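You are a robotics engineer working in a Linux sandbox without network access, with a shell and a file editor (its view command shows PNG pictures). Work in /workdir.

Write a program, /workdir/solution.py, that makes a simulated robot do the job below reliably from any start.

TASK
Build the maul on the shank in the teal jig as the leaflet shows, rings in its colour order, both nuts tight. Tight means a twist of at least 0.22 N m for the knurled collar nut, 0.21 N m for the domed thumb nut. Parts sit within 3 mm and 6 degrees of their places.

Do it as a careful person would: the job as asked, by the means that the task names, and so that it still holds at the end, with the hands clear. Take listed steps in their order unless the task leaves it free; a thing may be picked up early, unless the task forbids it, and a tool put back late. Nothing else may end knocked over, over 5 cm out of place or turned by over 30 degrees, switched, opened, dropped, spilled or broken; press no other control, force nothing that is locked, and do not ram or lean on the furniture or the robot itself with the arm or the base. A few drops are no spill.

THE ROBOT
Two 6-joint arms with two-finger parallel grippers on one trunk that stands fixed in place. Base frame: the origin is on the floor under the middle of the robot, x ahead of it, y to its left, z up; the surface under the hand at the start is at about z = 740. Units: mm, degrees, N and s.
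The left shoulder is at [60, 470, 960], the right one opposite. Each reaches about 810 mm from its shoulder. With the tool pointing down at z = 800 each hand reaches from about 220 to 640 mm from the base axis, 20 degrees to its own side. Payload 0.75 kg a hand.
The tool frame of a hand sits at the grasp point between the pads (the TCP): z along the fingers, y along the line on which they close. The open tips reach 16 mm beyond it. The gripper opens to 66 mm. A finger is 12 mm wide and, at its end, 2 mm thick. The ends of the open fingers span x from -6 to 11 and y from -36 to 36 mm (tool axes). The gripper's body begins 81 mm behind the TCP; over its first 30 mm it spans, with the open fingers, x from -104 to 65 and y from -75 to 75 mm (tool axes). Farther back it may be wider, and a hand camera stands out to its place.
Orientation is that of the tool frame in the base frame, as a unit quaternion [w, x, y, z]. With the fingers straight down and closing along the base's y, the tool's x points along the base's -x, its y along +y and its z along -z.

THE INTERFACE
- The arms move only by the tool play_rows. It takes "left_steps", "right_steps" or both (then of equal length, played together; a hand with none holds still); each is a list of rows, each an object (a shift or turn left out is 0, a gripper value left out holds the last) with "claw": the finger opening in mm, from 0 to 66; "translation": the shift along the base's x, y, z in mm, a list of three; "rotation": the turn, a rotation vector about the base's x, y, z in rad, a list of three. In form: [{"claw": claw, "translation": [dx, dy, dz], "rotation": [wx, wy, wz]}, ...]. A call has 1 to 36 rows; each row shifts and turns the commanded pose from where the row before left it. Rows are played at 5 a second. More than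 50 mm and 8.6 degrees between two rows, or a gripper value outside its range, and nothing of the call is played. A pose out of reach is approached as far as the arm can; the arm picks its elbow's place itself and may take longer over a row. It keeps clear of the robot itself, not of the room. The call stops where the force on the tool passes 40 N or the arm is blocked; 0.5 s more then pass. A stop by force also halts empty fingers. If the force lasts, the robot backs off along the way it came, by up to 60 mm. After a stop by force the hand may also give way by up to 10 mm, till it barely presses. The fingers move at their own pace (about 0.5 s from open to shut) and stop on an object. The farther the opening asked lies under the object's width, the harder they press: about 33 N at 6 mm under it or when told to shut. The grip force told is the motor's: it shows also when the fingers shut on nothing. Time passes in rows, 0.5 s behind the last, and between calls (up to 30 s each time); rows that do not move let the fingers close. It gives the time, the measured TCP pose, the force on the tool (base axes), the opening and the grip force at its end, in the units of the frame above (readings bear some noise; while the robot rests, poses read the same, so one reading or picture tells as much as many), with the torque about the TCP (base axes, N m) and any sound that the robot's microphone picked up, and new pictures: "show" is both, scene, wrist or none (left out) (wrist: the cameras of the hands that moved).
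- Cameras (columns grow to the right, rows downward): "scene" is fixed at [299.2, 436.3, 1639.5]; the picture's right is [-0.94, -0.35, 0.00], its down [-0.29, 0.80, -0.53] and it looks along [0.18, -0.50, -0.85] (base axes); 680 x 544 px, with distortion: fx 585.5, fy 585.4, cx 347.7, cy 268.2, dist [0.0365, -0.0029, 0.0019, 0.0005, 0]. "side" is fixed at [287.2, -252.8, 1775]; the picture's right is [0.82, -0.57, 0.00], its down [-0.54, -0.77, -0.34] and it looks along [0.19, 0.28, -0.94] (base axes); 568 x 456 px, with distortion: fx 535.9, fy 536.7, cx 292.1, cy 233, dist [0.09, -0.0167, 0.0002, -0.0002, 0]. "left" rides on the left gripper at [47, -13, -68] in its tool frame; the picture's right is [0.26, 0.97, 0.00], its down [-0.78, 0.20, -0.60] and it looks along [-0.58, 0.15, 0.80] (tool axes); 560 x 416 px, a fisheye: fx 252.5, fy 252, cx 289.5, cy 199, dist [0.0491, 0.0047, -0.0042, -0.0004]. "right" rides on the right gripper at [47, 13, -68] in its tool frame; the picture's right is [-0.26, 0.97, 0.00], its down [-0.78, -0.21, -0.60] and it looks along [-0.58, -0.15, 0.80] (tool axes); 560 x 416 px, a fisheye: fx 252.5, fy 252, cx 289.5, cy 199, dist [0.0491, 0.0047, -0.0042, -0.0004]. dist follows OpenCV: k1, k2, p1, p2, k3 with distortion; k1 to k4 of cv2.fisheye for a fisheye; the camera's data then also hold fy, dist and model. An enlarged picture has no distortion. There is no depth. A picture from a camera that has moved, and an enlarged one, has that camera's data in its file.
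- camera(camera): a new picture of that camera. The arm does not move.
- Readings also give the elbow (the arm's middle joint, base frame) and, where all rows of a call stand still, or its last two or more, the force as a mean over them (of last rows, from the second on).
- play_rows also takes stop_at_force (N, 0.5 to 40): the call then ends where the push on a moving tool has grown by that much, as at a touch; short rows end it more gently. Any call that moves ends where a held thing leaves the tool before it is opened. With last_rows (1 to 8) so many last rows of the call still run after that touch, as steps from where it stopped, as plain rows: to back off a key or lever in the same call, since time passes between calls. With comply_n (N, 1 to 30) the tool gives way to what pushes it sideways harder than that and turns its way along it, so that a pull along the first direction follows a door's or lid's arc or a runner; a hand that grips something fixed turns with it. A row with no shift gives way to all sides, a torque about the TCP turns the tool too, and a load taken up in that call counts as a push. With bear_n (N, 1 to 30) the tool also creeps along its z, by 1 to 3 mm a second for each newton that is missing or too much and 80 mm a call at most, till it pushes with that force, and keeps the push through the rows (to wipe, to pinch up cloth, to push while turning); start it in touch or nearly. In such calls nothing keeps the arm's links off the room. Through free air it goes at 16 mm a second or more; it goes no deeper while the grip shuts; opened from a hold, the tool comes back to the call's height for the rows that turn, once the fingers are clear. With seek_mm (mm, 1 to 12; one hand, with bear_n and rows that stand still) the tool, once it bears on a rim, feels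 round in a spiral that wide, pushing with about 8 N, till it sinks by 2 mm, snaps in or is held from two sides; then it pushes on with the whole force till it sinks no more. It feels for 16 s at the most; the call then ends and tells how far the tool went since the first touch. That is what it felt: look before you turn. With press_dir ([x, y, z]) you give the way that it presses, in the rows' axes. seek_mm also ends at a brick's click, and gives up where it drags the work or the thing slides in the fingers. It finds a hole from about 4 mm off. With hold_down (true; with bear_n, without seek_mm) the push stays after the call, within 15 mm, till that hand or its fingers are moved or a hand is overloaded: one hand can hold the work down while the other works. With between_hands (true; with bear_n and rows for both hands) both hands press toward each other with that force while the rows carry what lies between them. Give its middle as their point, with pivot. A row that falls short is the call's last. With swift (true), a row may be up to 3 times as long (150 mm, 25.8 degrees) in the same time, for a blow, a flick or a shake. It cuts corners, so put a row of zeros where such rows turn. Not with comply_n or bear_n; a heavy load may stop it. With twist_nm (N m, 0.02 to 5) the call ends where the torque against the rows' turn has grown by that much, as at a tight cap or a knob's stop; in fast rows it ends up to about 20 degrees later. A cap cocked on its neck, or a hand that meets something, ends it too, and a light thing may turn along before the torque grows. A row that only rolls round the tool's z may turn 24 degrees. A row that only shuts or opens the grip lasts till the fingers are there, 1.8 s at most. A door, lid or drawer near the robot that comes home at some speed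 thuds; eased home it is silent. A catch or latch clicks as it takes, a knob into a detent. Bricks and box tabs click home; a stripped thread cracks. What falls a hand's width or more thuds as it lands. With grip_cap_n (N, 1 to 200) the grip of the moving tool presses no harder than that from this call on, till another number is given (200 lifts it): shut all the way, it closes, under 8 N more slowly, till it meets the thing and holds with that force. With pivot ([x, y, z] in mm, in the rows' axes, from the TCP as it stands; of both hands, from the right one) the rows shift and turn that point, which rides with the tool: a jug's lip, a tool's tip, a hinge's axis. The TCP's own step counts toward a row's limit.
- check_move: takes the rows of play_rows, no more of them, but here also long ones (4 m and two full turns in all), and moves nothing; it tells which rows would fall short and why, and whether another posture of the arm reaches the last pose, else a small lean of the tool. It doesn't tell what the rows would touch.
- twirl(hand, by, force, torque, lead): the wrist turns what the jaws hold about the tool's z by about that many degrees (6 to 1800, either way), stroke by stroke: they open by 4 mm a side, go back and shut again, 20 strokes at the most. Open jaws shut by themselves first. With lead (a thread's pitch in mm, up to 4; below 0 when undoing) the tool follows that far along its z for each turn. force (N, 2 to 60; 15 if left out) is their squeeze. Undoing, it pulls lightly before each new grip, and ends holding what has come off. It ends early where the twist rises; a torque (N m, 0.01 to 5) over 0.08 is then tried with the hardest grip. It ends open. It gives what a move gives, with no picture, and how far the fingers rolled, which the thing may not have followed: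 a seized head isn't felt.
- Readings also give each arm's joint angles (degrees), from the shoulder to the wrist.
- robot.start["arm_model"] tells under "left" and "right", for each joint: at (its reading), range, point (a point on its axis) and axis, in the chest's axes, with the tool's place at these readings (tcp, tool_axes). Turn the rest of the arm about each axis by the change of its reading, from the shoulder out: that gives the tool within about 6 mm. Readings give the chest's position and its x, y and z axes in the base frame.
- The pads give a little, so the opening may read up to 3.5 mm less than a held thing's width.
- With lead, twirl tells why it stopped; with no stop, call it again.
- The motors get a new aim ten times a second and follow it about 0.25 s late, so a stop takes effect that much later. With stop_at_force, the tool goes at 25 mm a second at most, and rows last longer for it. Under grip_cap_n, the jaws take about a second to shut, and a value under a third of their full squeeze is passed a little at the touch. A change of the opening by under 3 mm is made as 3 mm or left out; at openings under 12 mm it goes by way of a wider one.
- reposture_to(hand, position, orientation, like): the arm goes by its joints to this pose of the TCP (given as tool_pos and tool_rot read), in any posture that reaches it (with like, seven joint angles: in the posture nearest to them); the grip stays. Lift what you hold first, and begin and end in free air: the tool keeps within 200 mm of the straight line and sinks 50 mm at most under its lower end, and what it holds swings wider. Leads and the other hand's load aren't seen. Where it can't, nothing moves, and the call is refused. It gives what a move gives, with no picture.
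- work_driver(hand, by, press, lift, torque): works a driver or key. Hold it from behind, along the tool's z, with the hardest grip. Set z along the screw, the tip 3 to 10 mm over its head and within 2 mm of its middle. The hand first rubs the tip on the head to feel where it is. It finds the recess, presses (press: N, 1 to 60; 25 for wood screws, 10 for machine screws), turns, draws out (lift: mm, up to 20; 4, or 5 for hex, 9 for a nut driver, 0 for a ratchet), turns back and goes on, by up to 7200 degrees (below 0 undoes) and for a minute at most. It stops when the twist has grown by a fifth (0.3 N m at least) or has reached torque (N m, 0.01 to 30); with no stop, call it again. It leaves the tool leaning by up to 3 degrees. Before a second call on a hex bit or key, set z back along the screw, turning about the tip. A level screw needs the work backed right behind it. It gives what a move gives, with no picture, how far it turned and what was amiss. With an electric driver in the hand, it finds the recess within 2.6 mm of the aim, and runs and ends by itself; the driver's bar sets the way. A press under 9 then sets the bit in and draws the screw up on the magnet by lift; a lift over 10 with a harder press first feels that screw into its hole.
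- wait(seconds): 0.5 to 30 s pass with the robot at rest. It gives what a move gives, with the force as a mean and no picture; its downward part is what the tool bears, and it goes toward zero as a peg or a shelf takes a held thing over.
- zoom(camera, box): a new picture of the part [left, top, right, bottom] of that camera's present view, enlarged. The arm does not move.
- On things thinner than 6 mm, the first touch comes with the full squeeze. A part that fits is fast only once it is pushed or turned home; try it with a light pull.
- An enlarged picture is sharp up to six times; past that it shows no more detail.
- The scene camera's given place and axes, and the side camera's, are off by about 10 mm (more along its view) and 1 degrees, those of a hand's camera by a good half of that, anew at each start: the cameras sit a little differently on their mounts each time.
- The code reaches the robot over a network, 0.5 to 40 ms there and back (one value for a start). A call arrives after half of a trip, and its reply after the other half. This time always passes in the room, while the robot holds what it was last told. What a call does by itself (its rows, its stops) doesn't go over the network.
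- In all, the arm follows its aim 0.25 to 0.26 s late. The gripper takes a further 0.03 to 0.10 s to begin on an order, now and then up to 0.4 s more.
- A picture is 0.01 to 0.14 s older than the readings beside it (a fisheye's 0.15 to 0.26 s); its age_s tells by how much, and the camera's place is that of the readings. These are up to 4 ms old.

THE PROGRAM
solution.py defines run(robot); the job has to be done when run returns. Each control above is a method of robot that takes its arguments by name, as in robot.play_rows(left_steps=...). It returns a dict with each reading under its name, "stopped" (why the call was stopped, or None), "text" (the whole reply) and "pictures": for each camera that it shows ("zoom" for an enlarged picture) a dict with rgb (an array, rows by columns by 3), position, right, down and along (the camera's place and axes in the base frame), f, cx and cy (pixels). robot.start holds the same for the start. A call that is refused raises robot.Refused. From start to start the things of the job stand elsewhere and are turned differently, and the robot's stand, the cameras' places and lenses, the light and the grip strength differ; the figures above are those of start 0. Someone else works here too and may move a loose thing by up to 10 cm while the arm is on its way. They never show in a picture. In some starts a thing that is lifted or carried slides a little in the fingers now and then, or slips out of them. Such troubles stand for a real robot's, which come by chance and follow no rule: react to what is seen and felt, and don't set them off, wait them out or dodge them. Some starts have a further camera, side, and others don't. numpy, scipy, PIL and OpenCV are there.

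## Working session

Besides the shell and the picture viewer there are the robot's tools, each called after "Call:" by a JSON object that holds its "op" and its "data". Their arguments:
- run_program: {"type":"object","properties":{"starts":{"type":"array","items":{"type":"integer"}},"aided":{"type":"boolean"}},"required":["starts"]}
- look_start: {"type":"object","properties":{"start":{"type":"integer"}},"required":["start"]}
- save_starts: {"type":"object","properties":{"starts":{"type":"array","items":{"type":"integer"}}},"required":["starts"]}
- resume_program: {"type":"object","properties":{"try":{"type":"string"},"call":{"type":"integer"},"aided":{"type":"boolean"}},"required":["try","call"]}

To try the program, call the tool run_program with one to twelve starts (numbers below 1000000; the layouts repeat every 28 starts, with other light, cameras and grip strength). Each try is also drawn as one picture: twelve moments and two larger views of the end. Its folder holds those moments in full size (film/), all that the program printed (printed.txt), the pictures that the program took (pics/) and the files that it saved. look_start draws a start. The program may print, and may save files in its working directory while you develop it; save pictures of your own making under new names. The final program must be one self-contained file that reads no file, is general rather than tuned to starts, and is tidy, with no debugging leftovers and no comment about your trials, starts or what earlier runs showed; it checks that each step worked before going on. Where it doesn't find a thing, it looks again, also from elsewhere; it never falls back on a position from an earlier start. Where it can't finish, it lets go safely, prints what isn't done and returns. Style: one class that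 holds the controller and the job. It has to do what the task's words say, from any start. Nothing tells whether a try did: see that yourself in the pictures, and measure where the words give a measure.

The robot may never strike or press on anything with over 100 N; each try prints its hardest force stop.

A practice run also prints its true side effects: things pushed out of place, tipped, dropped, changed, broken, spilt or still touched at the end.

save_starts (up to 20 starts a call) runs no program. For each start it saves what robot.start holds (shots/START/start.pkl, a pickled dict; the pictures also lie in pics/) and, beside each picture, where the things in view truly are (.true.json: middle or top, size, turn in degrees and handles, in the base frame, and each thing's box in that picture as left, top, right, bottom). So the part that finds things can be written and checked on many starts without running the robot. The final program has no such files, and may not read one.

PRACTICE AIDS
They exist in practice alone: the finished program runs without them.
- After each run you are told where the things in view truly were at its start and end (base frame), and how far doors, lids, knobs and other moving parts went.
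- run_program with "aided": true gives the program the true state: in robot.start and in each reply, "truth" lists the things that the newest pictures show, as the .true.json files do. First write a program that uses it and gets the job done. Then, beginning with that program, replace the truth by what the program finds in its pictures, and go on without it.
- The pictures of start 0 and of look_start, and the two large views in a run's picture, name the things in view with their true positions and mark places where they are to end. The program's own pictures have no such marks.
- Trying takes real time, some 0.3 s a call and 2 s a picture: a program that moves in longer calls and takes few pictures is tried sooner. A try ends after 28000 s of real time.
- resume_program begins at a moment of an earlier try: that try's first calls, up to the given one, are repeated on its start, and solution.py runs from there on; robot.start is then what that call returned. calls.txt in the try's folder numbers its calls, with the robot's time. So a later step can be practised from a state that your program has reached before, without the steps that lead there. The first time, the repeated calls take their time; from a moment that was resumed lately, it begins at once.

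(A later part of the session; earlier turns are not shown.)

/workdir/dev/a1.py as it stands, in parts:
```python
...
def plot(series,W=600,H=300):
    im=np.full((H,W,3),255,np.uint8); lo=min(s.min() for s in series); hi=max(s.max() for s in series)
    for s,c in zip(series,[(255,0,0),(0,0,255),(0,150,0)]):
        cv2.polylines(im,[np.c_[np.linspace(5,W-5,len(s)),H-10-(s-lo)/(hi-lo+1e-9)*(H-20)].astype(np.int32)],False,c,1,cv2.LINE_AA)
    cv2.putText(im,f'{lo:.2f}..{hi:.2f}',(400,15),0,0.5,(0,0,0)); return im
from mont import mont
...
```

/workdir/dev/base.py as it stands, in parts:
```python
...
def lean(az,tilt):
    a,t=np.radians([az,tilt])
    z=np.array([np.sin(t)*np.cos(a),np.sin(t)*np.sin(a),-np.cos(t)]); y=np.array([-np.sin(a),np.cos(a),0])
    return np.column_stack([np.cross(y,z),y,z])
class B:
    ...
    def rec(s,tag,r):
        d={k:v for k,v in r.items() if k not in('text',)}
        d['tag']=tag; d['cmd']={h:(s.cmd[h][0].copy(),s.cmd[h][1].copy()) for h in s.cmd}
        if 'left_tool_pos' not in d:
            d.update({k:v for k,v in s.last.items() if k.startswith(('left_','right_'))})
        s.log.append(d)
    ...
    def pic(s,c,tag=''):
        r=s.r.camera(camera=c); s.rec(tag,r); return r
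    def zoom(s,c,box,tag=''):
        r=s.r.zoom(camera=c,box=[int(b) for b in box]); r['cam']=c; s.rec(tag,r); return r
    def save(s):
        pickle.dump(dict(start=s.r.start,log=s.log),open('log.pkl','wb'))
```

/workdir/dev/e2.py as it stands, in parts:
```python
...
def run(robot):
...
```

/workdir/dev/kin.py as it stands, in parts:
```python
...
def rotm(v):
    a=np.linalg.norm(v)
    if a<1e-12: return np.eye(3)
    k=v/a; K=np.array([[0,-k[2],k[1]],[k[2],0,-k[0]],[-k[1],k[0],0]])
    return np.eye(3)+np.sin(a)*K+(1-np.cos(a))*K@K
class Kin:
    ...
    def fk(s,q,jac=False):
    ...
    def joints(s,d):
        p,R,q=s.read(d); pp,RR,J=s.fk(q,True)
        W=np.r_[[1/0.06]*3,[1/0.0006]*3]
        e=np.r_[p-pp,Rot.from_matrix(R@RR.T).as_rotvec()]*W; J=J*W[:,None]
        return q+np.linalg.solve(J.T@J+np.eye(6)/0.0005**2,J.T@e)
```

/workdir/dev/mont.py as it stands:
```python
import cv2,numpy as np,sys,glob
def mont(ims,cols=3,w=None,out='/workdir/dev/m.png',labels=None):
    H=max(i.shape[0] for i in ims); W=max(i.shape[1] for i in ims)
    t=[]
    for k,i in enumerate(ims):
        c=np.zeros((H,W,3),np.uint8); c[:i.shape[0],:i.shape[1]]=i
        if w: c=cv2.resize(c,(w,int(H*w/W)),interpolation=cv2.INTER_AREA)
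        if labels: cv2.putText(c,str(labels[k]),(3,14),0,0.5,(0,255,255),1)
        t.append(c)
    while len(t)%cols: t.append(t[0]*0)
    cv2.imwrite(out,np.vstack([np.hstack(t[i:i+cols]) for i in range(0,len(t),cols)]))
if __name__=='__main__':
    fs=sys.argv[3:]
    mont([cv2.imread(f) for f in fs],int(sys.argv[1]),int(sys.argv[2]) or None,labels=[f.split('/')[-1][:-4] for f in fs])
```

View /workdir/dev/m.png

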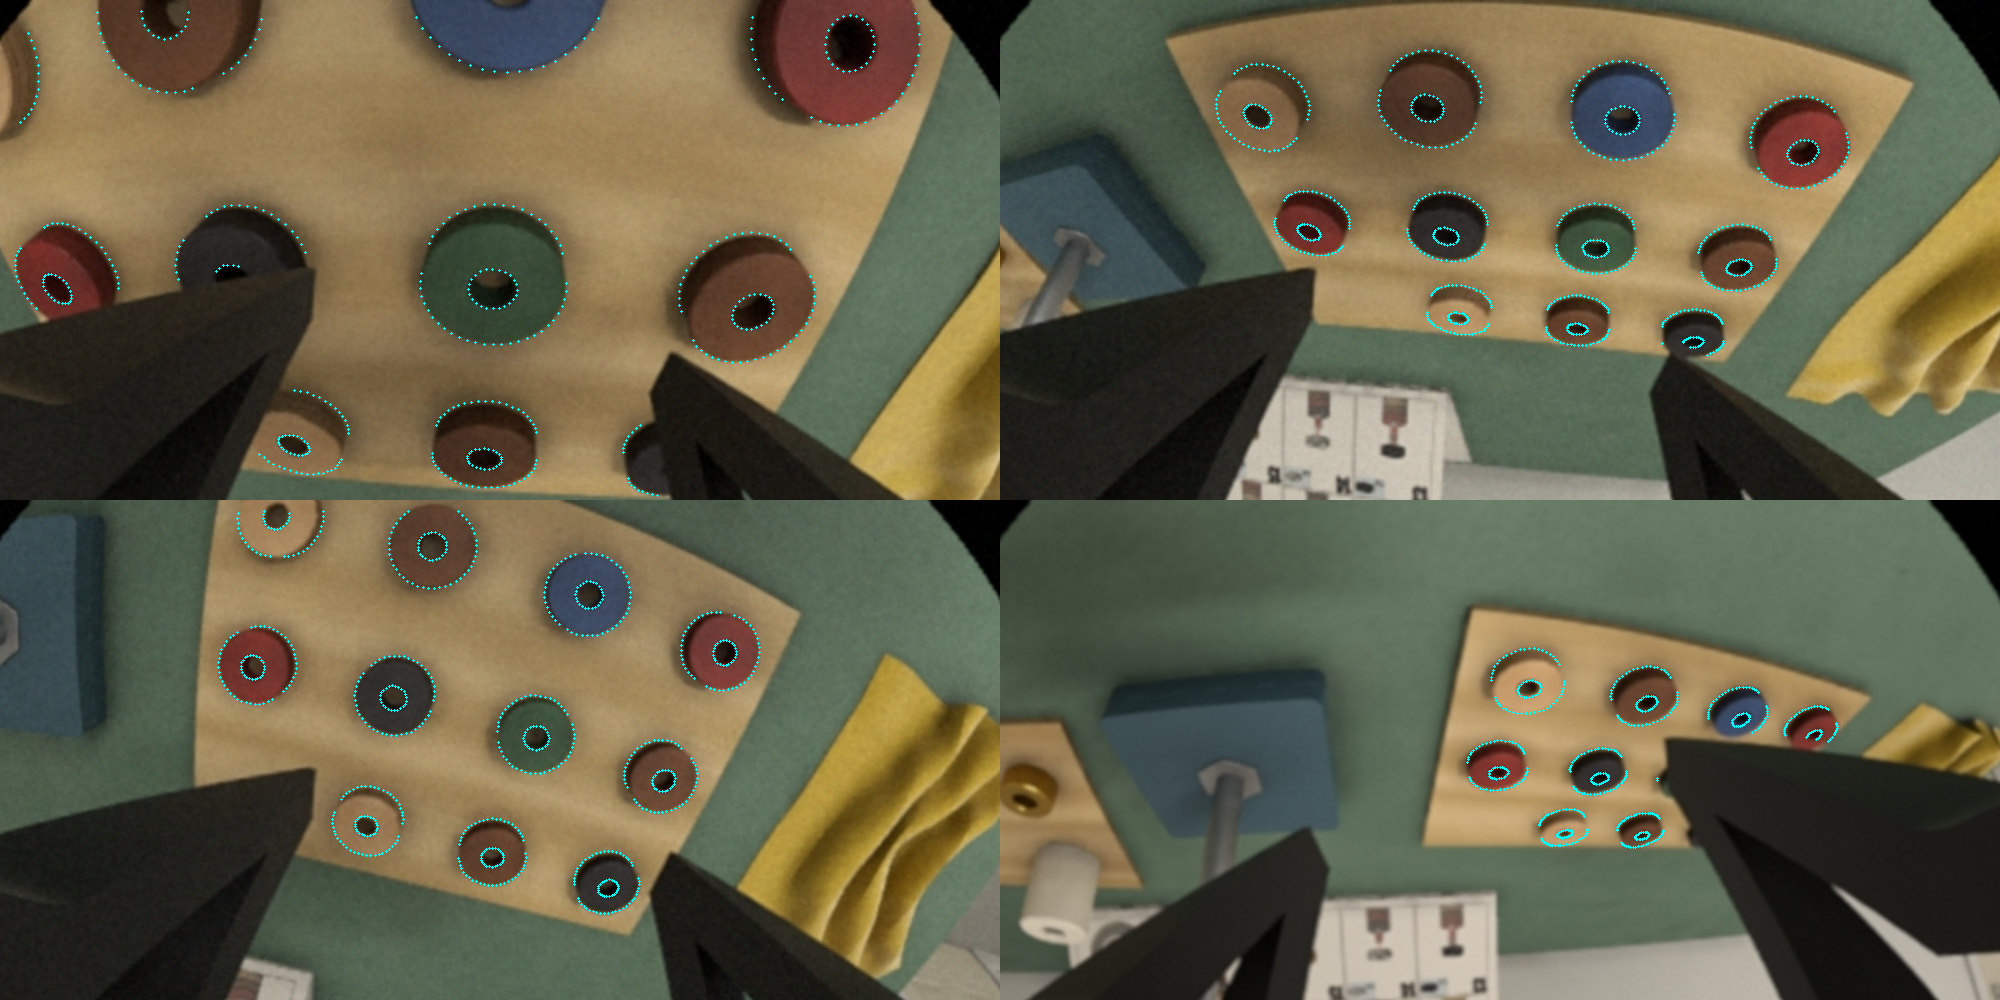

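```bash
cd /workdir; cat > dev/a5.py <<'E'
import pickle,sys,json,copy; sys.path.insert(0,'dev')
from kin import *
from scipy.optimize import least_squares
np.set_printoptions(precision=2,suppress=True,linewidth=200)
def grav(k,q):
    p,R,J=k.fk(q,True); P=k.P;A=k.A
    ms=[(0.8,(P[1]+2*P[2])/3,2),(0.32,(P[2]+P[3])/2,3),(0.41,(P[3]+P[4])/2,4),(0.11,(P[4]+P[5])/2,5),(0.6,P[5]+R@[-25,0,0],6)]
    t=np.zeros(6)
    for m,c,n in ms:
        for j in range(n): t[j]+=A[j]@np.cross((c-P[j])/1000,[0,0,-9.81*m])
    return t
for run in('005_start0','005_start1'):
  st,out=pickle.load(open(f'dev/cal_{run}.pkl','rb'))
  for h in('left','right'):
    k=Kin(st,h); O=[o for o in out if o['h']==h]
    if h=='left': O=[o for i,o in enumerate(O) if i not in(8,18,19)]
    mp=np.mean([k.fk(o['q'])[1].T@(o['p0']-k.fk(o['q'])[0]) for o in O],0); mR=Rot.from_matrix([k.fk(o['q'])[1].T@o['R0'] for o in O]).mean().as_matrix()
    for o in O: o['g']=grav(k,o['q'])
    for mode in(0,1,2):
        def res(x):
            r=[]
            for o in O:
                dq=x[:6]+(mode>=1)*x[12:18]*o['g']+(mode>=2)*x[18:24]*np.tanh(o['g']/0.05)
                p,R=k.fk(o['q']+np.radians(dq)); pc=p+R@(mp+x[6:9]); Rc=R@rotm(np.radians(x[9:12]))@mR
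                r.append(np.r_[pc-o['p'],np.degrees(Rot.from_matrix(Rc@o['R'].T).as_rotvec())*3])
            return np.r_[np.ravel(r),x[:6]/2*.5,x[6:9]/5*.5,x[9:12]/.6*.5,x[12:18]/1*.5,x[18:]/.5*.5]
        s=least_squares(res,np.zeros(24)); r=s.fun[:6*len(O)].reshape(-1,6)/[1,1,1,3,3,3]
        print(run,h,mode,'off',s.x[:6],'mnt',s.x[6:12],'flex',s.x[13:18] if mode else '','bl',s.x[21:] if mode>1 else '','rms',r.std(0))
    if run[-1]=='0':
        print(mp)
        for o,e in zip(O,r): print('   ',np.degrees(o['q']).round(0),o['g'][1:],e)
E
python3 dev/a5.py
```

```text
005_start0 left 0 off [-0.35 -0.53  0.86  1.28 -1.08 -0.98] mnt [-3.09 -1.05  4.07 -0.35  0.59  0.11] flex  bl  rms [0.42 0.66 0.44 0.16 0.16 0.16]
005_start0 left 1 off [-0.38 -0.92  1.1   1.28 -1.09 -0.99] mnt [-2.7  -1.22  4.39 -0.34  0.65  0.11] flex [ 0.05 -0.09 -0.22  0.1  -0.1 ] bl  rms [0.43 0.64 0.3  0.17 0.15 0.16]
005_start0 left 2 off [-0.38 -0.87  1.03  1.28 -1.04 -0.99] mnt [-2.63 -1.23  4.37 -0.34  0.67  0.11] flex [ 0.05 -0.09  0.03  0.1  -0.03] bl [-0.07 -0.07 -0.1 ] rms [0.44 0.65 0.3  0.16 0.15 0.16]
[ 47.39 -13.19 -67.95]
    [32. 41. 79. -5. 49. 19.] [ 7.88  3.2   0.07  0.26 -0.  ] [ 0.15 -0.88  0.12  0.24 -0.07  0.14]
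    [ 44.  18. 109. -31.  28.  50.] [ 6.05  3.12  0.17  0.3  -0.  ] [-0.12  0.01  0.35  0.02  0.05  0.08]
    [34. 42. 55. -1. 83. 34.] [ 8.24  3.51  0.09  0.12 -0.  ] [ 0.99 -0.54  0.19  0.17  0.35 -0.01]
    [ 30.  37.  90.   5.  36. -12.] [ 7.5   3.05 -0.04  0.33  0.  ] [-0.59 -0.59 -0.16  0.08 -0.19  0.02]
    [38. 12. 98. -8. 56. 25.] [ 5.82  3.5   0.12  0.29 -0.  ] [ 0.03  1.48 -0.32 -0.27 -0.07 -0.01]
    [ 41.  28. 101. -14.  38.  40.] [ 6.71  2.93  0.13  0.25 -0.  ] [-0.06 -0.93  0.51  0.12  0.1   0.13]
    [ 37.  14. 105. -19.  25.  26.] [ 6.02  3.49  0.1   0.47 -0.  ] [-0.04 -0.27  0.02  0.13  0.02  0.22]
    [ 39.  17. 109.  -9.  40.  26.] [ 5.88  3.06  0.09  0.28 -0.  ] [ 0.2   0.54  0.25 -0.17  0.07 -0.08]
    [36. 24. 95.  0. 55. -1.] [ 6.61  3.21 -0.    0.22 -0.  ] [-0.88 -0.6  -0.56  0.15 -0.29 -0.04]
    [33. 29. 99. -1. 44.  2.] [ 6.77  2.94  0.01  0.24 -0.  ] [-0.27 -0.01 -0.12 -0.1  -0.03 -0.06]
    [ 24.  26. 109.  65.  17. -81.] [ 6.49  2.94 -0.15  0.08  0.  ] [-0.35 -0.33 -0.35 -0.15 -0.04  0.28]
    [ 29.  18. 118.  23.   3. -23.] [ 5.78  2.93 -0.01  0.51  0.  ] [ 0.18  0.61 -0.24  0.1   0.04 -0.22]
    [ 30.  17. 118.  10.   4. -10.] [ 5.77  2.93 -0.01  0.54  0.  ] [-0.23  0.83 -0.37  0.13 -0.03 -0.32]
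    [ 30.  17. 118.  11.   4. -12.] [ 5.77  2.94 -0.01  0.54 -0.  ] [ 0.17  0.6   0.29 -0.01 -0.11 -0.36]
    [ 30.  17. 118.  11.   3. -12.] [ 5.77  2.95 -0.01  0.55  0.  ] [ 0.85 -0.18  0.13 -0.25 -0.21 -0.05]
    [ 30.  17. 118.  12.   3. -13.] [ 5.77  2.95 -0.01  0.54 -0.  ] [ 0.19  0.41 -0.25 -0.2   0.14 -0.03]
    [ 30.  17. 118.  10.   3. -10.] [ 5.77  2.95 -0.    0.55  0.  ] [ 0.44  0.57 -0.16 -0.24  0.23 -0.04]
    [ 22.  20.  82.  23.  68. -44.] [ 6.67  3.56 -0.32  0.19  0.03] [ 0.46  0.45 -0.04 -0.11 -0.01  0.01]
    [27. 33. 85. 16. 48. -2.] [ 7.45  3.31 -0.1   0.28  0.03] [-0.2  -0.73  0.52  0.18  0.17 -0.02]
005_start0 right 0 off [ 0.32  0.69 -1.14 -1.06  1.46  2.94] mnt [-7.01 -2.09 -2.4   0.1   0.82  0.27] flex  bl  rms [0.7  0.48 1.06 0.1  0.23 0.11]
005_start0 right 1 off [ 0.32 -1.1  -0.86 -1.08  1.42  2.95] mnt [-5.9  -2.17 -1.82  0.1   1.02  0.27] flex [ 0.22 -0.11 -0.73  0.1   0.01] bl  rms [0.68 0.44 0.64 0.13 0.24 0.11]
005_start0 right 2 off [ 0.32 -1.04 -0.79 -1.09  1.38  2.95] mnt [-5.84 -2.15 -1.8   0.1   1.03  0.27] flex [ 0.23 -0.12 -0.38  0.05  0.01] bl [-0.08  0.06  0.05] rms [0.67 0.44 0.64 0.13 0.24 0.11]
[ 47.71  12.86 -67.59]
    [ 55.  38.  82.  15.  29. -24.] [ 7.92  3.41 -0.1   0.44  0.  ] [ 0.76 -0.2  -0.18 -0.04  0.09  0.02]
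    [56. 35. 92.  5. 11. -6.] [ 7.56  3.26 -0.01  0.55  0.  ] [ 0.49 -0.52 -1.18  0.06 -0.21  0.1 ]
    [ 51.  38.  75.  11.  46. -26.] [ 7.99  3.5  -0.13  0.35  0.  ] [-0.03  0.17 -0.41 -0.05  0.03  0.02]
    [ 56.  29.  81.  10.  43. -19.] [ 7.46  3.63 -0.1   0.42  0.  ] [ 1.06  0.06  1.08  0.06  0.38 -0.14]
    [ 64.  44.  73. -35.  40.  62.] [ 8.28  3.42  0.29  0.23 -0.  ] [-0.36 -0.43  0.3   0.1   0.24  0.  ]
    [ 65.  43.  88. -58.  28.  85.] [ 7.79  3.    0.26  0.04 -0.  ] [-0.54 -0.88  1.22  0.17 -0.24  0.12]
    [ 59.  26.  95. -22.  19.  28.] [ 7.04  3.49  0.09  0.49 -0.  ] [-0.21  0.82 -0.21 -0.   -0.3  -0.16]
    [ 55.  34.  86.  30.  23. -41.] [ 7.7   3.47 -0.14  0.42  0.  ] [-0.16 -0.06  0.05 -0.08 -0.03  0.02]
    [58. 38. 61. -9. 59. 22.] [ 8.23  3.75  0.13  0.37 -0.  ] [ 0.52 -0.16  0.71 -0.18  0.47  0.02]
    [ 48.  31.  86.  39.  32. -58.] [ 7.48  3.51 -0.25  0.29  0.  ] [-1.9  -0.06 -0.09  0.12 -0.37 -0.15]
    [ 65.  30.  84. -32.  41.  56.] [ 7.44  3.52  0.28  0.28 -0.  ] [ 0.75 -0.03 -0.72  0.13 -0.18  0.16]
    [ 54.  32.  85.  20.  34. -34.] [ 7.54  3.52 -0.16  0.4   0.  ] [-0.08  0.04 -0.9   0.09 -0.18  0.03]
    [55. 32. 70. -2. 59.  5.] [ 7.72  3.7   0.03  0.36 -0.  ] [-0.46  0.08  0.41 -0.17 -0.03  0.15]
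    [ 54.  28.  97.  34.  16. -42.] [ 7.08  3.35 -0.11  0.41  0.  ] [ 0.21  0.45 -0.31  0.22 -0.13 -0.04]
    [57. 41. 65.  2. 50. -4.] [ 8.34  3.68 -0.03  0.4   0.  ] [-0.08 -0.11 -0.11 -0.26  0.31 -0.12]
    [ 65.  34.  77. -27.  49.  55.] [ 7.71  3.54  0.29  0.26 -0.  ] [-0.24  0.93  0.22  0.1  -0.03 -0.18]
005_start1 left 0 off [ 0.11  0.05 -0.3  -0.08  0.45  2.57] mnt [-0.62 -4.82 -7.74 -0.55 -0.4  -0.17] flex  bl  rms [0.75 0.49 0.49 0.15 0.2  0.09]
005_start1 left 1 off [ 0.11 -0.22  0.28 -0.06  0.45  2.55] mnt [-0.69 -4.81 -7.22 -0.57 -0.42 -0.17] flex [ 0.03 -0.17  0.35  0.17  0.1 ] bl  rms [0.71 0.51 0.42 0.15 0.2  0.09]
005_start1 left 2 off [ 0.1  -0.2   0.27 -0.05  0.4   2.54] mnt [-0.69 -4.81 -7.22 -0.57 -0.43 -0.17] flex [ 0.03 -0.18  0.49  0.17  0.01] bl [-0.02  0.06  0.09] rms [0.71 0.52 0.42 0.15 0.2  0.09]
005_start1 right 0 off [ 0.26 -0.6   0.92  0.94 -1.78  1.94] mnt [-0.38 -2.68 -4.96 -0.34 -0.36  0.21] flex  bl  rms [0.36 0.39 0.63 0.09 0.07 0.09]
005_start1 right 1 off [ 0.26 -2.03  1.73  0.87 -1.7   2.  ] mnt [ 0.03 -2.57 -4.21 -0.38 -0.31  0.21] flex [ 0.17 -0.22  0.19 -0.14 -0.01] bl  rms [0.34 0.29 0.33 0.07 0.08 0.07]
005_start1 right 2 off [ 0.26 -1.92  1.62  0.86 -1.63  2.  ] mnt [ 0.05 -2.58 -4.21 -0.38 -0.3   0.21] flex [ 0.17 -0.22  0.24 -0.1  -0.01] bl [-0.01 -0.08 -0.06] rms [0.35 0.28 0.33 0.07 0.08 0.07]
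```

```bash
cd /workdir; cat > dev/base2.py <<'E'
def quat(R):
    q=Rot.from_matrix(R).as_quat(); return [q[3],q[0],q[1],q[2]]
class J(B):
    def __init__(s,robot):
        B.__init__(s,robot); s.K={h:Kin(robot.start,h) for h in s.cmd}; s.qc={}
    def q(s,h): return s.K[h].joints(s.last)
    def rep(s,h,q):
        p,R=s.K[h].fk(q); d=np.degrees(q).tolist()
        s.last=s.r.reposture_to(hand=h,position=p.tolist(),orientation=quat(R),like=d[:2]+[0]+d[2:]); s.cmd[h]=(p,R); s.qc[h]=np.array(q)
    def ik(s,h,p,tilt,daz=0):
        sh=s.K[h].pt[1]; az=np.degrees(np.arctan2(p[1]-sh[1],p[0]-sh[0]))
        return s.K[h].ik(np.array(p,float),lean(az+daz,tilt),np.radians([abs(az),30,80,0,40,0]))
    def rows(s,h,Q):
        rows=[]; p0,R0=s.cmd[h]
        for q in Q:
            p,R=s.K[h].fk(q); rows.append(dict(translation=(p-p0).tolist(),rotation=Rot.from_matrix(R@R0.T).as_rotvec().tolist())); p0,R0=p,R
        return rows
    def play(s,h,Q,tag='',claw=None,**kw):
        rows=s.rows(h,Q)
        if claw is not None: rows[0]['claw']=claw
        s.last=s.r.play_rows(**{h+'_steps':rows},**kw); s.qc[h]=np.array(Q[-1]); s.cmd[h]=s.K[h].fk(Q[-1])
        odd=[k for k in s.last if 'reach' in k]
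        if odd or s.last['stopped']: print('ODD',odd,s.last['stopped'])
        s.rec(tag,s.last); s.log[-1].update(h=h,qc=s.qc[h],q=s.q(h)); s.log[-1].pop('truth',None)
    def jgo(s,h,q,n=None,**kw):
        q0=s.qc[h]; n=n or int(np.clip(np.ceil(abs((q-q0)/np.radians([2,2,3,4,4,4])).max()),2,36))
        s.play(h,[q0+(q-q0)*(i+1)/n for i in range(n)],**kw)
E
cat > dev/e3.py <<'E'
def run(robot):
    b=J(robot); t0=time.time()
    b.rep('left',b.ik('left',[420,230,1000],30)); b.rep('right',b.ik('right',[400,-300,1000],30))
    for p in([420,230,900],[420,230,800],[520,140,800],[620,140,800],[450,100,800],[480,20,1000]):
        b.jgo('left',b.ik('left',p,45)); print(np.degrees(b.qc['left']),np.degrees(b.q('left')-b.qc['left']))
    b.rep('left',b.ik('left',[480,0,1010],45))
    b.jgo('left',b.ik('left',[500,-62,1000],48)); print(np.degrees(b.qc['left']),np.degrees(b.q('left')-b.qc['left']))
    b.jgo('right',b.ik('right',[455,-130,985],30))
    b.pic('right','obs'); b.zoom('right',[230,90,400,260],'obs'); b.zoom('right',[260,110,350,200],'obs'); b.pic('left','own'); b.zoom('left',[180,70,420,310],'own')
    for j,st in((0,0.05),(1,0.15),(2,0.12)):
        for d in [1]*16+[-1]*24+[1]*8:
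            q=b.qc['left'].copy(); q[j]+=np.radians(d*st)*(-1 if j else 1); b.play('left',[q],f'j{j}')
    rg=np.random.default_rng(1); q0=b.qc['left'].copy()
    amp=np.radians([0.5,1.3,1.1,0.5,0.5,0.7])
    for mode in range(3):
      for i in range(12):
        q=q0+np.radians(rg.uniform(-1,1,6)*[.4,.4,.4,0,.5,.5])
        if mode==0: Q=[q+amp*(1-k/16)*(1,1,-1,-1)[k%4] for k in range(16)]+[q]
        if mode==1: Q=[q+amp*(1-k/34)*(1,1,-1,-1)[k%4] for k in range(34)]+[q]
        if mode==2: Q=[q+1.5*amp*(1-k/16)*(1,-1)[k%2] for k in range(16)]+[q]
        b.play('left',Q,f'd{mode}')
    print(time.time()-t0)
    b.save()
E
cat dev/base.py dev/kin.py dev/base2.py dev/e3.py > solution.py
```

```text
(no output)
```

Call:
{"op": "run_program", "data": {"starts": [2], "aided": true}}

```text
start 2: the program crashed; ended at 179 s after 173 calls; force stops 0; side effects: none; picture: runs/006_start2/film.png
truly, at the start (base frame, mm): maul head middle [577.0, -284.0, 776.0], turned 88.0 degrees; steel head washer middle [572.0, -411.0, 757.0], turned 88.0 degrees; black leather ring middle [524.0, 127.0, 751.0], turned 81.0 degrees; red leather ring middle [480.0, 266.0, 751.0], turned 81.0 degrees; brown leather ring middle [599.0, 181.0, 751.0], turned 81.0 degrees; beige leather ring middle [448.0, 73.0, 751.0], turned 81.0 degrees; brown leather ring middle [545.0, 255.0, 751.0], turned 81.0 degrees; beige leather ring middle [589.0, 117.0, 751.0], turned 81.0 degrees; brown leather ring middle [459.0, 138.0, 751.0], turned 81.0 degrees; red leather ring middle [514.0, 63.0, 751.0], turned 81.0 degrees; black leather ring middle [610.0, 245.0, 751.0], turned 81.0 degrees; pommel ring middle [475.0, -339.0, 750.0], turned 88.0 degrees; knurled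 collar nut middle [478.0, -267.0, 754.0], turned 88.0 degrees; domed thumb nut middle [472.0, -409.0, 756.0], turned 88.0 degrees; maul shank middle [515.0, -80.0, 856.0], turned -90.0 degrees; blue leather ring middle [469.0, 202.0, 751.0], turned 81.0 degrees
truly, at the end (base frame, mm): maul head middle [577.0, -284.0, 776.0], turned 88.0 degrees; steel head washer middle [572.0, -411.0, 757.0], turned 88.0 degrees; black leather ring middle [524.0, 127.0, 751.0], turned 81.0 degrees; red leather ring middle [480.0, 266.0, 751.0], turned 81.0 degrees; brown leather ring middle [599.0, 181.0, 751.0], turned 81.0 degrees; beige leather ring middle [444.0, 73.0, 751.0], turned 75.0 degrees; brown leather ring middle [545.0, 255.0, 751.0], turned 81.0 degrees; beige leather ring middle [587.0, 115.0, 751.0], turned 81.0 degrees; brown leather ring middle [459.0, 138.0, 751.0], turned 81.0 degrees; red leather ring middle [483.0, 45.0, 751.0], turned 105.0 degrees; black leather ring middle [610.0, 245.0, 751.0], turned 81.0 degrees; pommel ring middle [475.0, -339.0, 750.0], turned 88.0 degrees; knurled collar nut middle [478.0, -267.0, 754.0], turned 88.0 degrees; domed thumb nut middle [472.0, -409.0, 756.0], turned 88.0 degrees; maul shank middle [515.0, -80.0, 856.0], turned -90.0 degrees; maul jig middle [515.0, -80.0, 752.0], turned -90.0 degrees
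[ 33.69   4.13 131.31  -1.36  -0.4    1.31] [ 0.14  0.08 -0.32 -0.97  0.96  1.06]
[ 33.69  22.29 133.59  -0.03 -20.84  -0.03] [ 0.15  0.12 -0.19  0.35  0.72 -0.25]
[ 35.65  36.46 102.04  -0.11  -3.46   0.07] [-0.22  0.1   1.15  3.63 -0.4  -3.74]
[30.51 48.43 76.86  0.04  9.75 -0.08] [ 0.25 -0.    1.34 -0.43 -0.25  0.89]
[ 43.49  33.05 109.39  -0.06  -7.4    0.01] [-0.09  2.18 -0.56 -0.06  0.71 -0.02]
[46.97 25.17 77.33  0.01 32.54 -0.06] [-0.1   2.18  0.95 -0.02 -0.33  0.24]
[50.41 41.17 51.31  0.01 39.56 -0.05] [-0.15  0.49  0.99 -0.2  -0.06  0.14]
Traceback (most recent call last):
  File "solution.py", line 126, in run
    b.play('left',Q,f'd{mode}')
    ~~~~~~^^^^^^^^^^^^^^^^^^^^^
  File "solution.py", line 99, in play
    s.last=s.r.play_rows(**{h+'_steps':rows},**kw); s.qc[h]=np.array(Q[-1]); s.cmd[h]=s.K[h].fk(Q[-1])
           ~~~~~~~~~~~~~^^^^^^^^^^^^^^^^^^^^^^^^^^
Refused: row 3 steps farther than a row can; nothing moved
```

```bash
cd /workdir; sed -i 's/for p in(\[420,230,900\].*/for p in([480,20,1000],):/; s/1.5\*amp/0.8*amp/' dev/e3.py; cat dev/base.py dev/kin.py dev/base2.py dev/e3.py > solution.py; python3 dev/mont.py 3 0 $(ls runs/006_start2/pics/*.png | grep -v 000_ )
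```

```text
(no output)
```

View /workdir/dev/m.png

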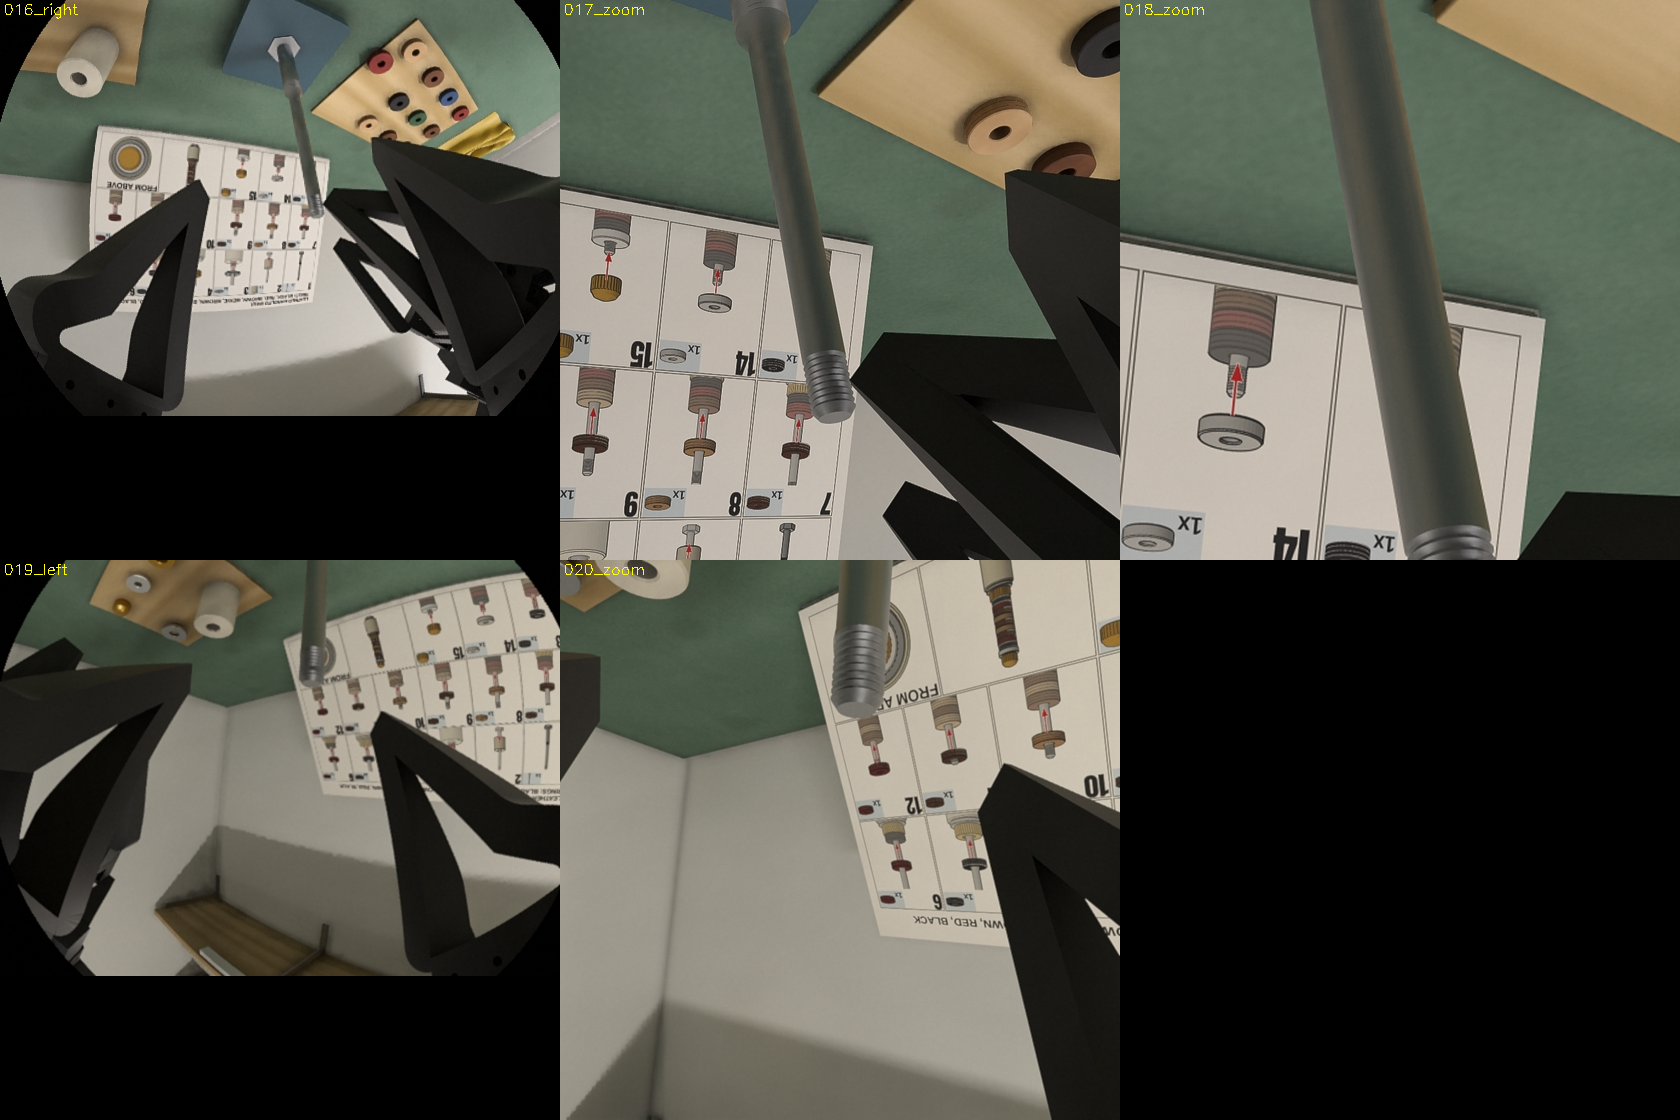

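Call:
{"op": "run_program", "data": {"starts": [2], "aided": true}}

```text
start 2: the program crashed; ended at 166 s after 168 calls; force stops 0; side effects: none; picture: runs/007_start2/film.png
truly, at the start (base frame, mm): maul head middle [577.0, -284.0, 776.0], turned 88.0 degrees; steel head washer middle [572.0, -411.0, 757.0], turned 88.0 degrees; black leather ring middle [524.0, 127.0, 751.0], turned 81.0 degrees; red leather ring middle [480.0, 266.0, 751.0], turned 81.0 degrees; brown leather ring middle [599.0, 181.0, 751.0], turned 81.0 degrees; beige leather ring middle [448.0, 73.0, 751.0], turned 81.0 degrees; brown leather ring middle [545.0, 255.0, 751.0], turned 81.0 degrees; beige leather ring middle [589.0, 117.0, 751.0], turned 81.0 degrees; brown leather ring middle [459.0, 138.0, 751.0], turned 81.0 degrees; red leather ring middle [514.0, 63.0, 751.0], turned 81.0 degrees; black leather ring middle [610.0, 245.0, 751.0], turned 81.0 degrees; pommel ring middle [475.0, -339.0, 750.0], turned 88.0 degrees; knurled collar nut middle [478.0, -267.0, 754.0], turned 88.0 degrees; domed thumb nut middle [472.0, -409.0, 756.0], turned 88.0 degrees; maul shank middle [515.0, -80.0, 856.0], turned -90.0 degrees; blue leather ring middle [469.0, 202.0, 751.0], turned 81.0 degrees
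truly, at the end (base frame, mm): maul head middle [577.0, -284.0, 776.0], turned 88.0 degrees; steel head washer middle [572.0, -411.0, 757.0], turned 88.0 degrees; black leather ring middle [524.0, 127.0, 751.0], turned 81.0 degrees; red leather ring middle [480.0, 266.0, 751.0], turned 81.0 degrees; brown leather ring middle [599.0, 181.0, 751.0], turned 81.0 degrees; beige leather ring middle [448.0, 73.0, 751.0], turned 81.0 degrees; brown leather ring middle [545.0, 255.0, 751.0], turned 81.0 degrees; beige leather ring middle [589.0, 117.0, 751.0], turned 81.0 degrees; brown leather ring middle [459.0, 138.0, 751.0], turned 81.0 degrees; red leather ring middle [514.0, 63.0, 751.0], turned 81.0 degrees; black leather ring middle [610.0, 245.0, 751.0], turned 81.0 degrees; pommel ring middle [475.0, -339.0, 750.0], turned 88.0 degrees; knurled collar nut middle [478.0, -267.0, 754.0], turned 88.0 degrees; domed thumb nut middle [472.0, -409.0, 756.0], turned 88.0 degrees; maul shank middle [515.0, -80.0, 856.0], turned -90.0 degrees; maul jig middle [515.0, -80.0, 752.0], turned -90.0 degrees
[46.97 25.17 77.33  0.01 32.54 -0.06] [-0.03  0.21  0.81 -0.13  0.65  0.32]
[50.41 41.17 51.31  0.01 39.56 -0.05] [-0.04  0.74  0.3  -0.13  0.44  0.04]
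Traceback (most recent call last):
  File "solution.py", line 126, in run
    b.play('left',Q,f'd{mode}')
    ~~~~~~^^^^^^^^^^^^^^^^^^^^^
  File "solution.py", line 99, in play
    s.last=s.r.play_rows(**{h+'_steps':rows},**kw); s.qc[h]=np.array(Q[-1]); s.cmd[h]=s.K[h].fk(Q[-1])
           ~~~~~~~~~~~~~^^^^^^^^^^^^^^^^^^^^^^^^^^
Refused: row 3 steps farther than a row can; nothing moved
```

```bash
cd /workdir; sed -i 's/amp=np.radians(\[0.5,1.3,1.1,0.5,0.5,0.7\])/amp=np.radians([0.5,1.3,-1.1,0.5,0.5,0.7])/; s/^def run(robot):/def job(b,robot):/; s/b=J(robot); //; /b.pic(.right.,.obs.)/d' dev/e3.py; cat >> dev/base2.py <<'E'
def run(robot):
    b=J(robot)
    try: job(b,robot)
    finally: b.save()
E
cat dev/base.py dev/kin.py dev/base2.py dev/e3.py > solution.py
cat >> dev/mont.py <<'E'
E
cat > dev/plot.py <<'E'
import cv2,numpy as np
def plot(series,W=600,H=300):
    series=[np.asarray(s,float) for s in series]
    im=np.full((H,W,3),255,np.uint8); lo=min(s.min() for s in series); hi=max(s.max() for s in series)
    for s,c in zip(series,[(255,0,0),(0,0,255),(0,150,0),(0,0,0)]):
        P=np.c_[np.linspace(5,W-5,len(s)),H-10-(s-lo)/(hi-lo+1e-9)*(H-20)].astype(np.int32)
        cv2.polylines(im,[P],False,c,1,cv2.LINE_AA)
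        for p in P: cv2.circle(im,tuple(map(int,p)),2,c,-1)
    cv2.putText(im,f'{lo:.2f}..{hi:.2f}',(W-200,15),0,0.5,(0,0,0)); return im
E
cat > dev/a6.py <<'E'
import pickle,sys; sys.path.insert(0,'dev')
import numpy as np
from plot import plot; from mont import mont
np.set_printoptions(precision=2,suppress=True,linewidth=200)
D=pickle.load(open(f'runs/{sys.argv[1]}/log.pkl','rb'))
ims=[]
for j in range(3):
    L=[d for d in D['log'] if d['tag']==f'j{j}']
    ims.append(plot([np.degrees([d['qc'][j] for d in L]),np.degrees([d['q'][j] for d in L])],600,500))
mont(ims,3)
for m in range(3):
    L=[d for d in D['log'] if d['tag']==f'd{m}']
    e=np.degrees([d['q']-d['qc'] for d in L]); p=np.array([d['left_tool_pos']-d['cmd']['left'][0] for d in L]); print(m,e.mean(0),e.std(0),p.mean(0),p.std(0),np.diff([d['time'] for d in L]).mean())
E
```

```text
(no output)
```

Call:
{"op": "run_program", "data": {"starts": [2], "aided": true}}

```text
start 2: the program ran to its end; ended at 303 s after 186 calls; force stops 0; side effects: none; picture: runs/008_start2/film.png
truly, at the start (base frame, mm): maul head middle [577.0, -284.0, 776.0], turned 88.0 degrees; steel head washer middle [572.0, -411.0, 757.0], turned 88.0 degrees; black leather ring middle [524.0, 127.0, 751.0], turned 81.0 degrees; red leather ring middle [480.0, 266.0, 751.0], turned 81.0 degrees; brown leather ring middle [599.0, 181.0, 751.0], turned 81.0 degrees; beige leather ring middle [448.0, 73.0, 751.0], turned 81.0 degrees; brown leather ring middle [545.0, 255.0, 751.0], turned 81.0 degrees; beige leather ring middle [589.0, 117.0, 751.0], turned 81.0 degrees; brown leather ring middle [459.0, 138.0, 751.0], turned 81.0 degrees; red leather ring middle [514.0, 63.0, 751.0], turned 81.0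 degrees; black leather ring middle [610.0, 245.0, 751.0], turned 81.0 degrees; pommel ring middle [475.0, -339.0, 750.0], turned 88.0 degrees; knurled collar nut middle [478.0, -267.0, 754.0], turned 88.0 degrees; domed thumb nut middle [472.0, -409.0, 756.0], turned 88.0 degrees; maul shank middle [515.0, -80.0, 856.0], turned -90.0 degrees; blue leather ring middle [469.0, 202.0, 751.0], turned 81.0 degrees
truly, at the end (base frame, mm): maul head middle [577.0, -284.0, 776.0], turned 88.0 degrees; steel head washer middle [572.0, -411.0, 757.0], turned 88.0 degrees; black leather ring middle [524.0, 127.0, 751.0], turned 81.0 degrees; red leather ring middle [480.0, 266.0, 751.0], turned 81.0 degrees; brown leather ring middle [599.0, 181.0, 751.0], turned 81.0 degrees; beige leather ring middle [448.0, 73.0, 751.0], turned 81.0 degrees; brown leather ring middle [545.0, 255.0, 751.0], turned 81.0 degrees; beige leather ring middle [589.0, 117.0, 751.0], turned 81.0 degrees; brown leather ring middle [459.0, 138.0, 751.0], turned 81.0 degrees; red leather ring middle [514.0, 63.0, 751.0], turned 81.0 degrees; black leather ring middle [610.0, 245.0, 751.0], turned 81.0 degrees; pommel ring middle [475.0, -339.0, 750.0], turned 88.0 degrees; knurled collar nut middle [478.0, -267.0, 754.0], turned 88.0 degrees; domed thumb nut middle [472.0, -409.0, 756.0], turned 88.0 degrees; maul shank middle [515.0, -80.0, 856.0], turned -90.0 degrees; maul jig middle [515.0, -80.0, 752.0], turned -90.0 degrees
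[46.97 25.17 77.33  0.01 32.54 -0.06] [-0.1   0.23  0.86  0.08  0.68  0.05]
[50.41 41.17 51.31  0.01 39.56 -0.05] [-0.04  0.66  0.5  -0.38  0.23  0.38]
183.64228320121765
```

```bash
cd /workdir; python3 dev/a6.py $(ls runs | tail -1)
```

```text
0 [-0.5   1.78  0.15  0.02  0.64 -0.08] [0.19 0.14 0.31 0.24 0.23 0.24] [  3.93   4.69 -24.27] [1.79 1.44 1.98] 3.9272727272727264
1 [-0.69  1.57  0.64 -0.17  0.19  0.11] [0.2  0.17 0.33 0.2  0.34 0.2 ] [  5.76   6.61 -24.41] [1.84 1.8  1.47] 7.527272727272728
2 [-0.56  1.26  1.46 -0.08 -0.3   0.04] [0.21 0.21 0.29 0.24 0.29 0.28] [  3.58   6.5  -25.8 ] [2.22 1.86 2.75] 3.9272727272727264
```

View /workdir/dev/m.png

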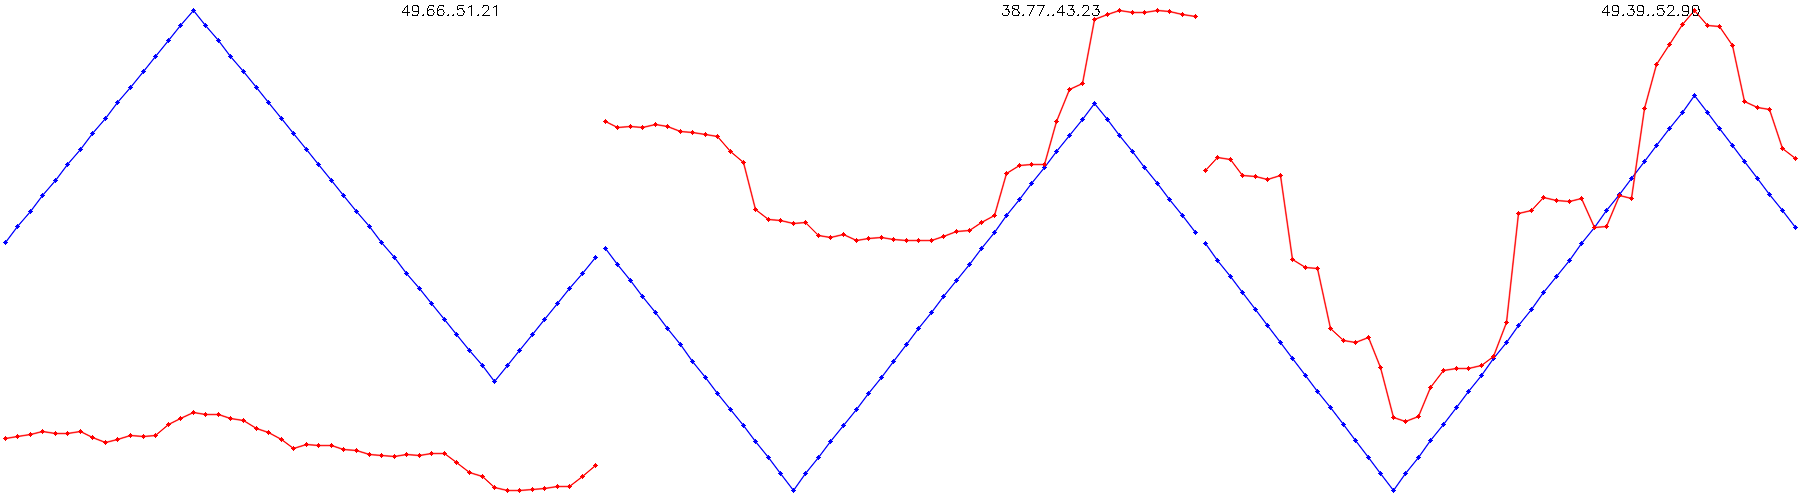

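```bash
cd /workdir; sed -i "/b.jgo('right'/d; s/for i in range(12):/for i in range(8):/" dev/e3.py; cat dev/base.py dev/kin.py dev/base2.py dev/e3.py > solution.py; python3 - <<'E'
import pickle
D=pickle.load(open('/workdir/runs/008_start2/log.pkl','rb'))
for d in D['log'][:40:4]: print(d['left_contact_force'],d['left_torque'],d['right_contact_force'],d['right_torque'],d['right_tool_pos'])
E
```

```text
[-5.1, 4.6, 1.2] [0.03, 0.11, 0.01] [4.4, 1.9, 0.4] [-0.03, 0.11, -0.05] [398.8, -300.0, 991.4]
[-0.7, 3.9, 0.1] [-0.38, 0.0, -0.08] [-3.4, -6.6, -1.3] [0.47, -0.09, -0.01] [457.6, -138.7, 978.8]
[0.3, 3.4, 0.9] [-0.41, 0.06, -0.07] [-2.0, -6.1, -0.8] [0.44, -0.08, -0.03] [457.8, -138.6, 978.6]
[5.7, -3.2, 3.2] [-0.39, 0.12, -0.08] [-2.0, -5.5, -1.6] [0.42, -0.09, -0.04] [458.3, -138.9, 977.8]
[4.7, -2.9, 3.3] [-0.34, 0.18, -0.07] [-2.7, -4.4, -1.1] [0.4, -0.1, -0.03] [458.4, -138.8, 977.7]
[-1.4, 5.1, 0.1] [-0.46, 0.08, -0.06] [-2.6, -4.0, -0.7] [0.5, -0.12, 0.04] [458.5, -138.8, 977.6]
[-3.4, 8.7, -1.0] [-0.59, -0.06, -0.04] [-1.9, -4.6, 0.0] [0.56, -0.04, -0.03] [458.6, -138.7, 977.7]
[-3.5, 6.7, -0.9] [-0.48, -0.08, -0.12] [-2.4, -4.9, 0.0] [0.47, 0.05, -0.02] [458.8, -138.7, 977.7]
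[4.6, -2.2, 4.0] [-0.41, 0.08, -0.07] [-1.0, -4.0, -1.3] [0.45, 0.02, -0.06] [458.8, -138.6, 977.7]
[-3.7, 7.3, -1.1] [-0.54, -0.14, -0.08] [-0.4, -3.9, -0.3] [0.35, 0.08, -0.07] [458.8, -138.6, 977.5]
```

Call:
{"op": "run_program", "data": {"starts": [2], "aided": true}}

```text
start 2: the program ran to its end; ended at 238 s after 173 calls; force stops 0; side effects: none; picture: runs/009_start2/film.png
truly, at the start (base frame, mm): maul head middle [577.0, -284.0, 776.0], turned 88.0 degrees; steel head washer middle [572.0, -411.0, 757.0], turned 88.0 degrees; black leather ring middle [524.0, 127.0, 751.0], turned 81.0 degrees; red leather ring middle [480.0, 266.0, 751.0], turned 81.0 degrees; brown leather ring middle [599.0, 181.0, 751.0], turned 81.0 degrees; beige leather ring middle [448.0, 73.0, 751.0], turned 81.0 degrees; brown leather ring middle [545.0, 255.0, 751.0], turned 81.0 degrees; beige leather ring middle [589.0, 117.0, 751.0], turned 81.0 degrees; brown leather ring middle [459.0, 138.0, 751.0], turned 81.0 degrees; red leather ring middle [514.0, 63.0, 751.0], turned 81.0 degrees; black leather ring middle [610.0, 245.0, 751.0], turned 81.0 degrees; pommel ring middle [475.0, -339.0, 750.0], turned 88.0 degrees; knurled collar nut middle [478.0, -267.0, 754.0], turned 88.0 degrees; domed thumb nut middle [472.0, -409.0, 756.0], turned 88.0 degrees; maul shank middle [515.0, -80.0, 856.0], turned -90.0 degrees; blue leather ring middle [469.0, 202.0, 751.0], turned 81.0 degrees
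truly, at the end (base frame, mm): maul head middle [577.0, -284.0, 776.0], turned 88.0 degrees; steel head washer middle [572.0, -411.0, 757.0], turned 88.0 degrees; black leather ring middle [524.0, 127.0, 751.0], turned 81.0 degrees; red leather ring middle [480.0, 266.0, 751.0], turned 81.0 degrees; brown leather ring middle [599.0, 181.0, 751.0], turned 81.0 degrees; beige leather ring middle [448.0, 73.0, 751.0], turned 81.0 degrees; brown leather ring middle [545.0, 255.0, 751.0], turned 81.0 degrees; beige leather ring middle [589.0, 117.0, 751.0], turned 81.0 degrees; brown leather ring middle [459.0, 138.0, 751.0], turned 81.0 degrees; red leather ring middle [514.0, 63.0, 751.0], turned 81.0 degrees; black leather ring middle [610.0, 245.0, 751.0], turned 81.0 degrees; pommel ring middle [475.0, -339.0, 750.0], turned 88.0 degrees; knurled collar nut middle [478.0, -267.0, 754.0], turned 88.0 degrees; domed thumb nut middle [472.0, -409.0, 756.0], turned 88.0 degrees; maul shank middle [515.0, -80.0, 856.0], turned -90.0 degrees; maul jig middle [515.0, -80.0, 752.0], turned -90.0 degrees
[46.97 25.17 77.33  0.01 32.54 -0.06] [-0.14  0.3   0.77  0.1   0.22 -0.24]
[50.41 41.17 51.31  0.01 39.56 -0.05] [ 0.02  0.64  0.48 -0.4   0.23  0.35]
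118.01076221466064
```

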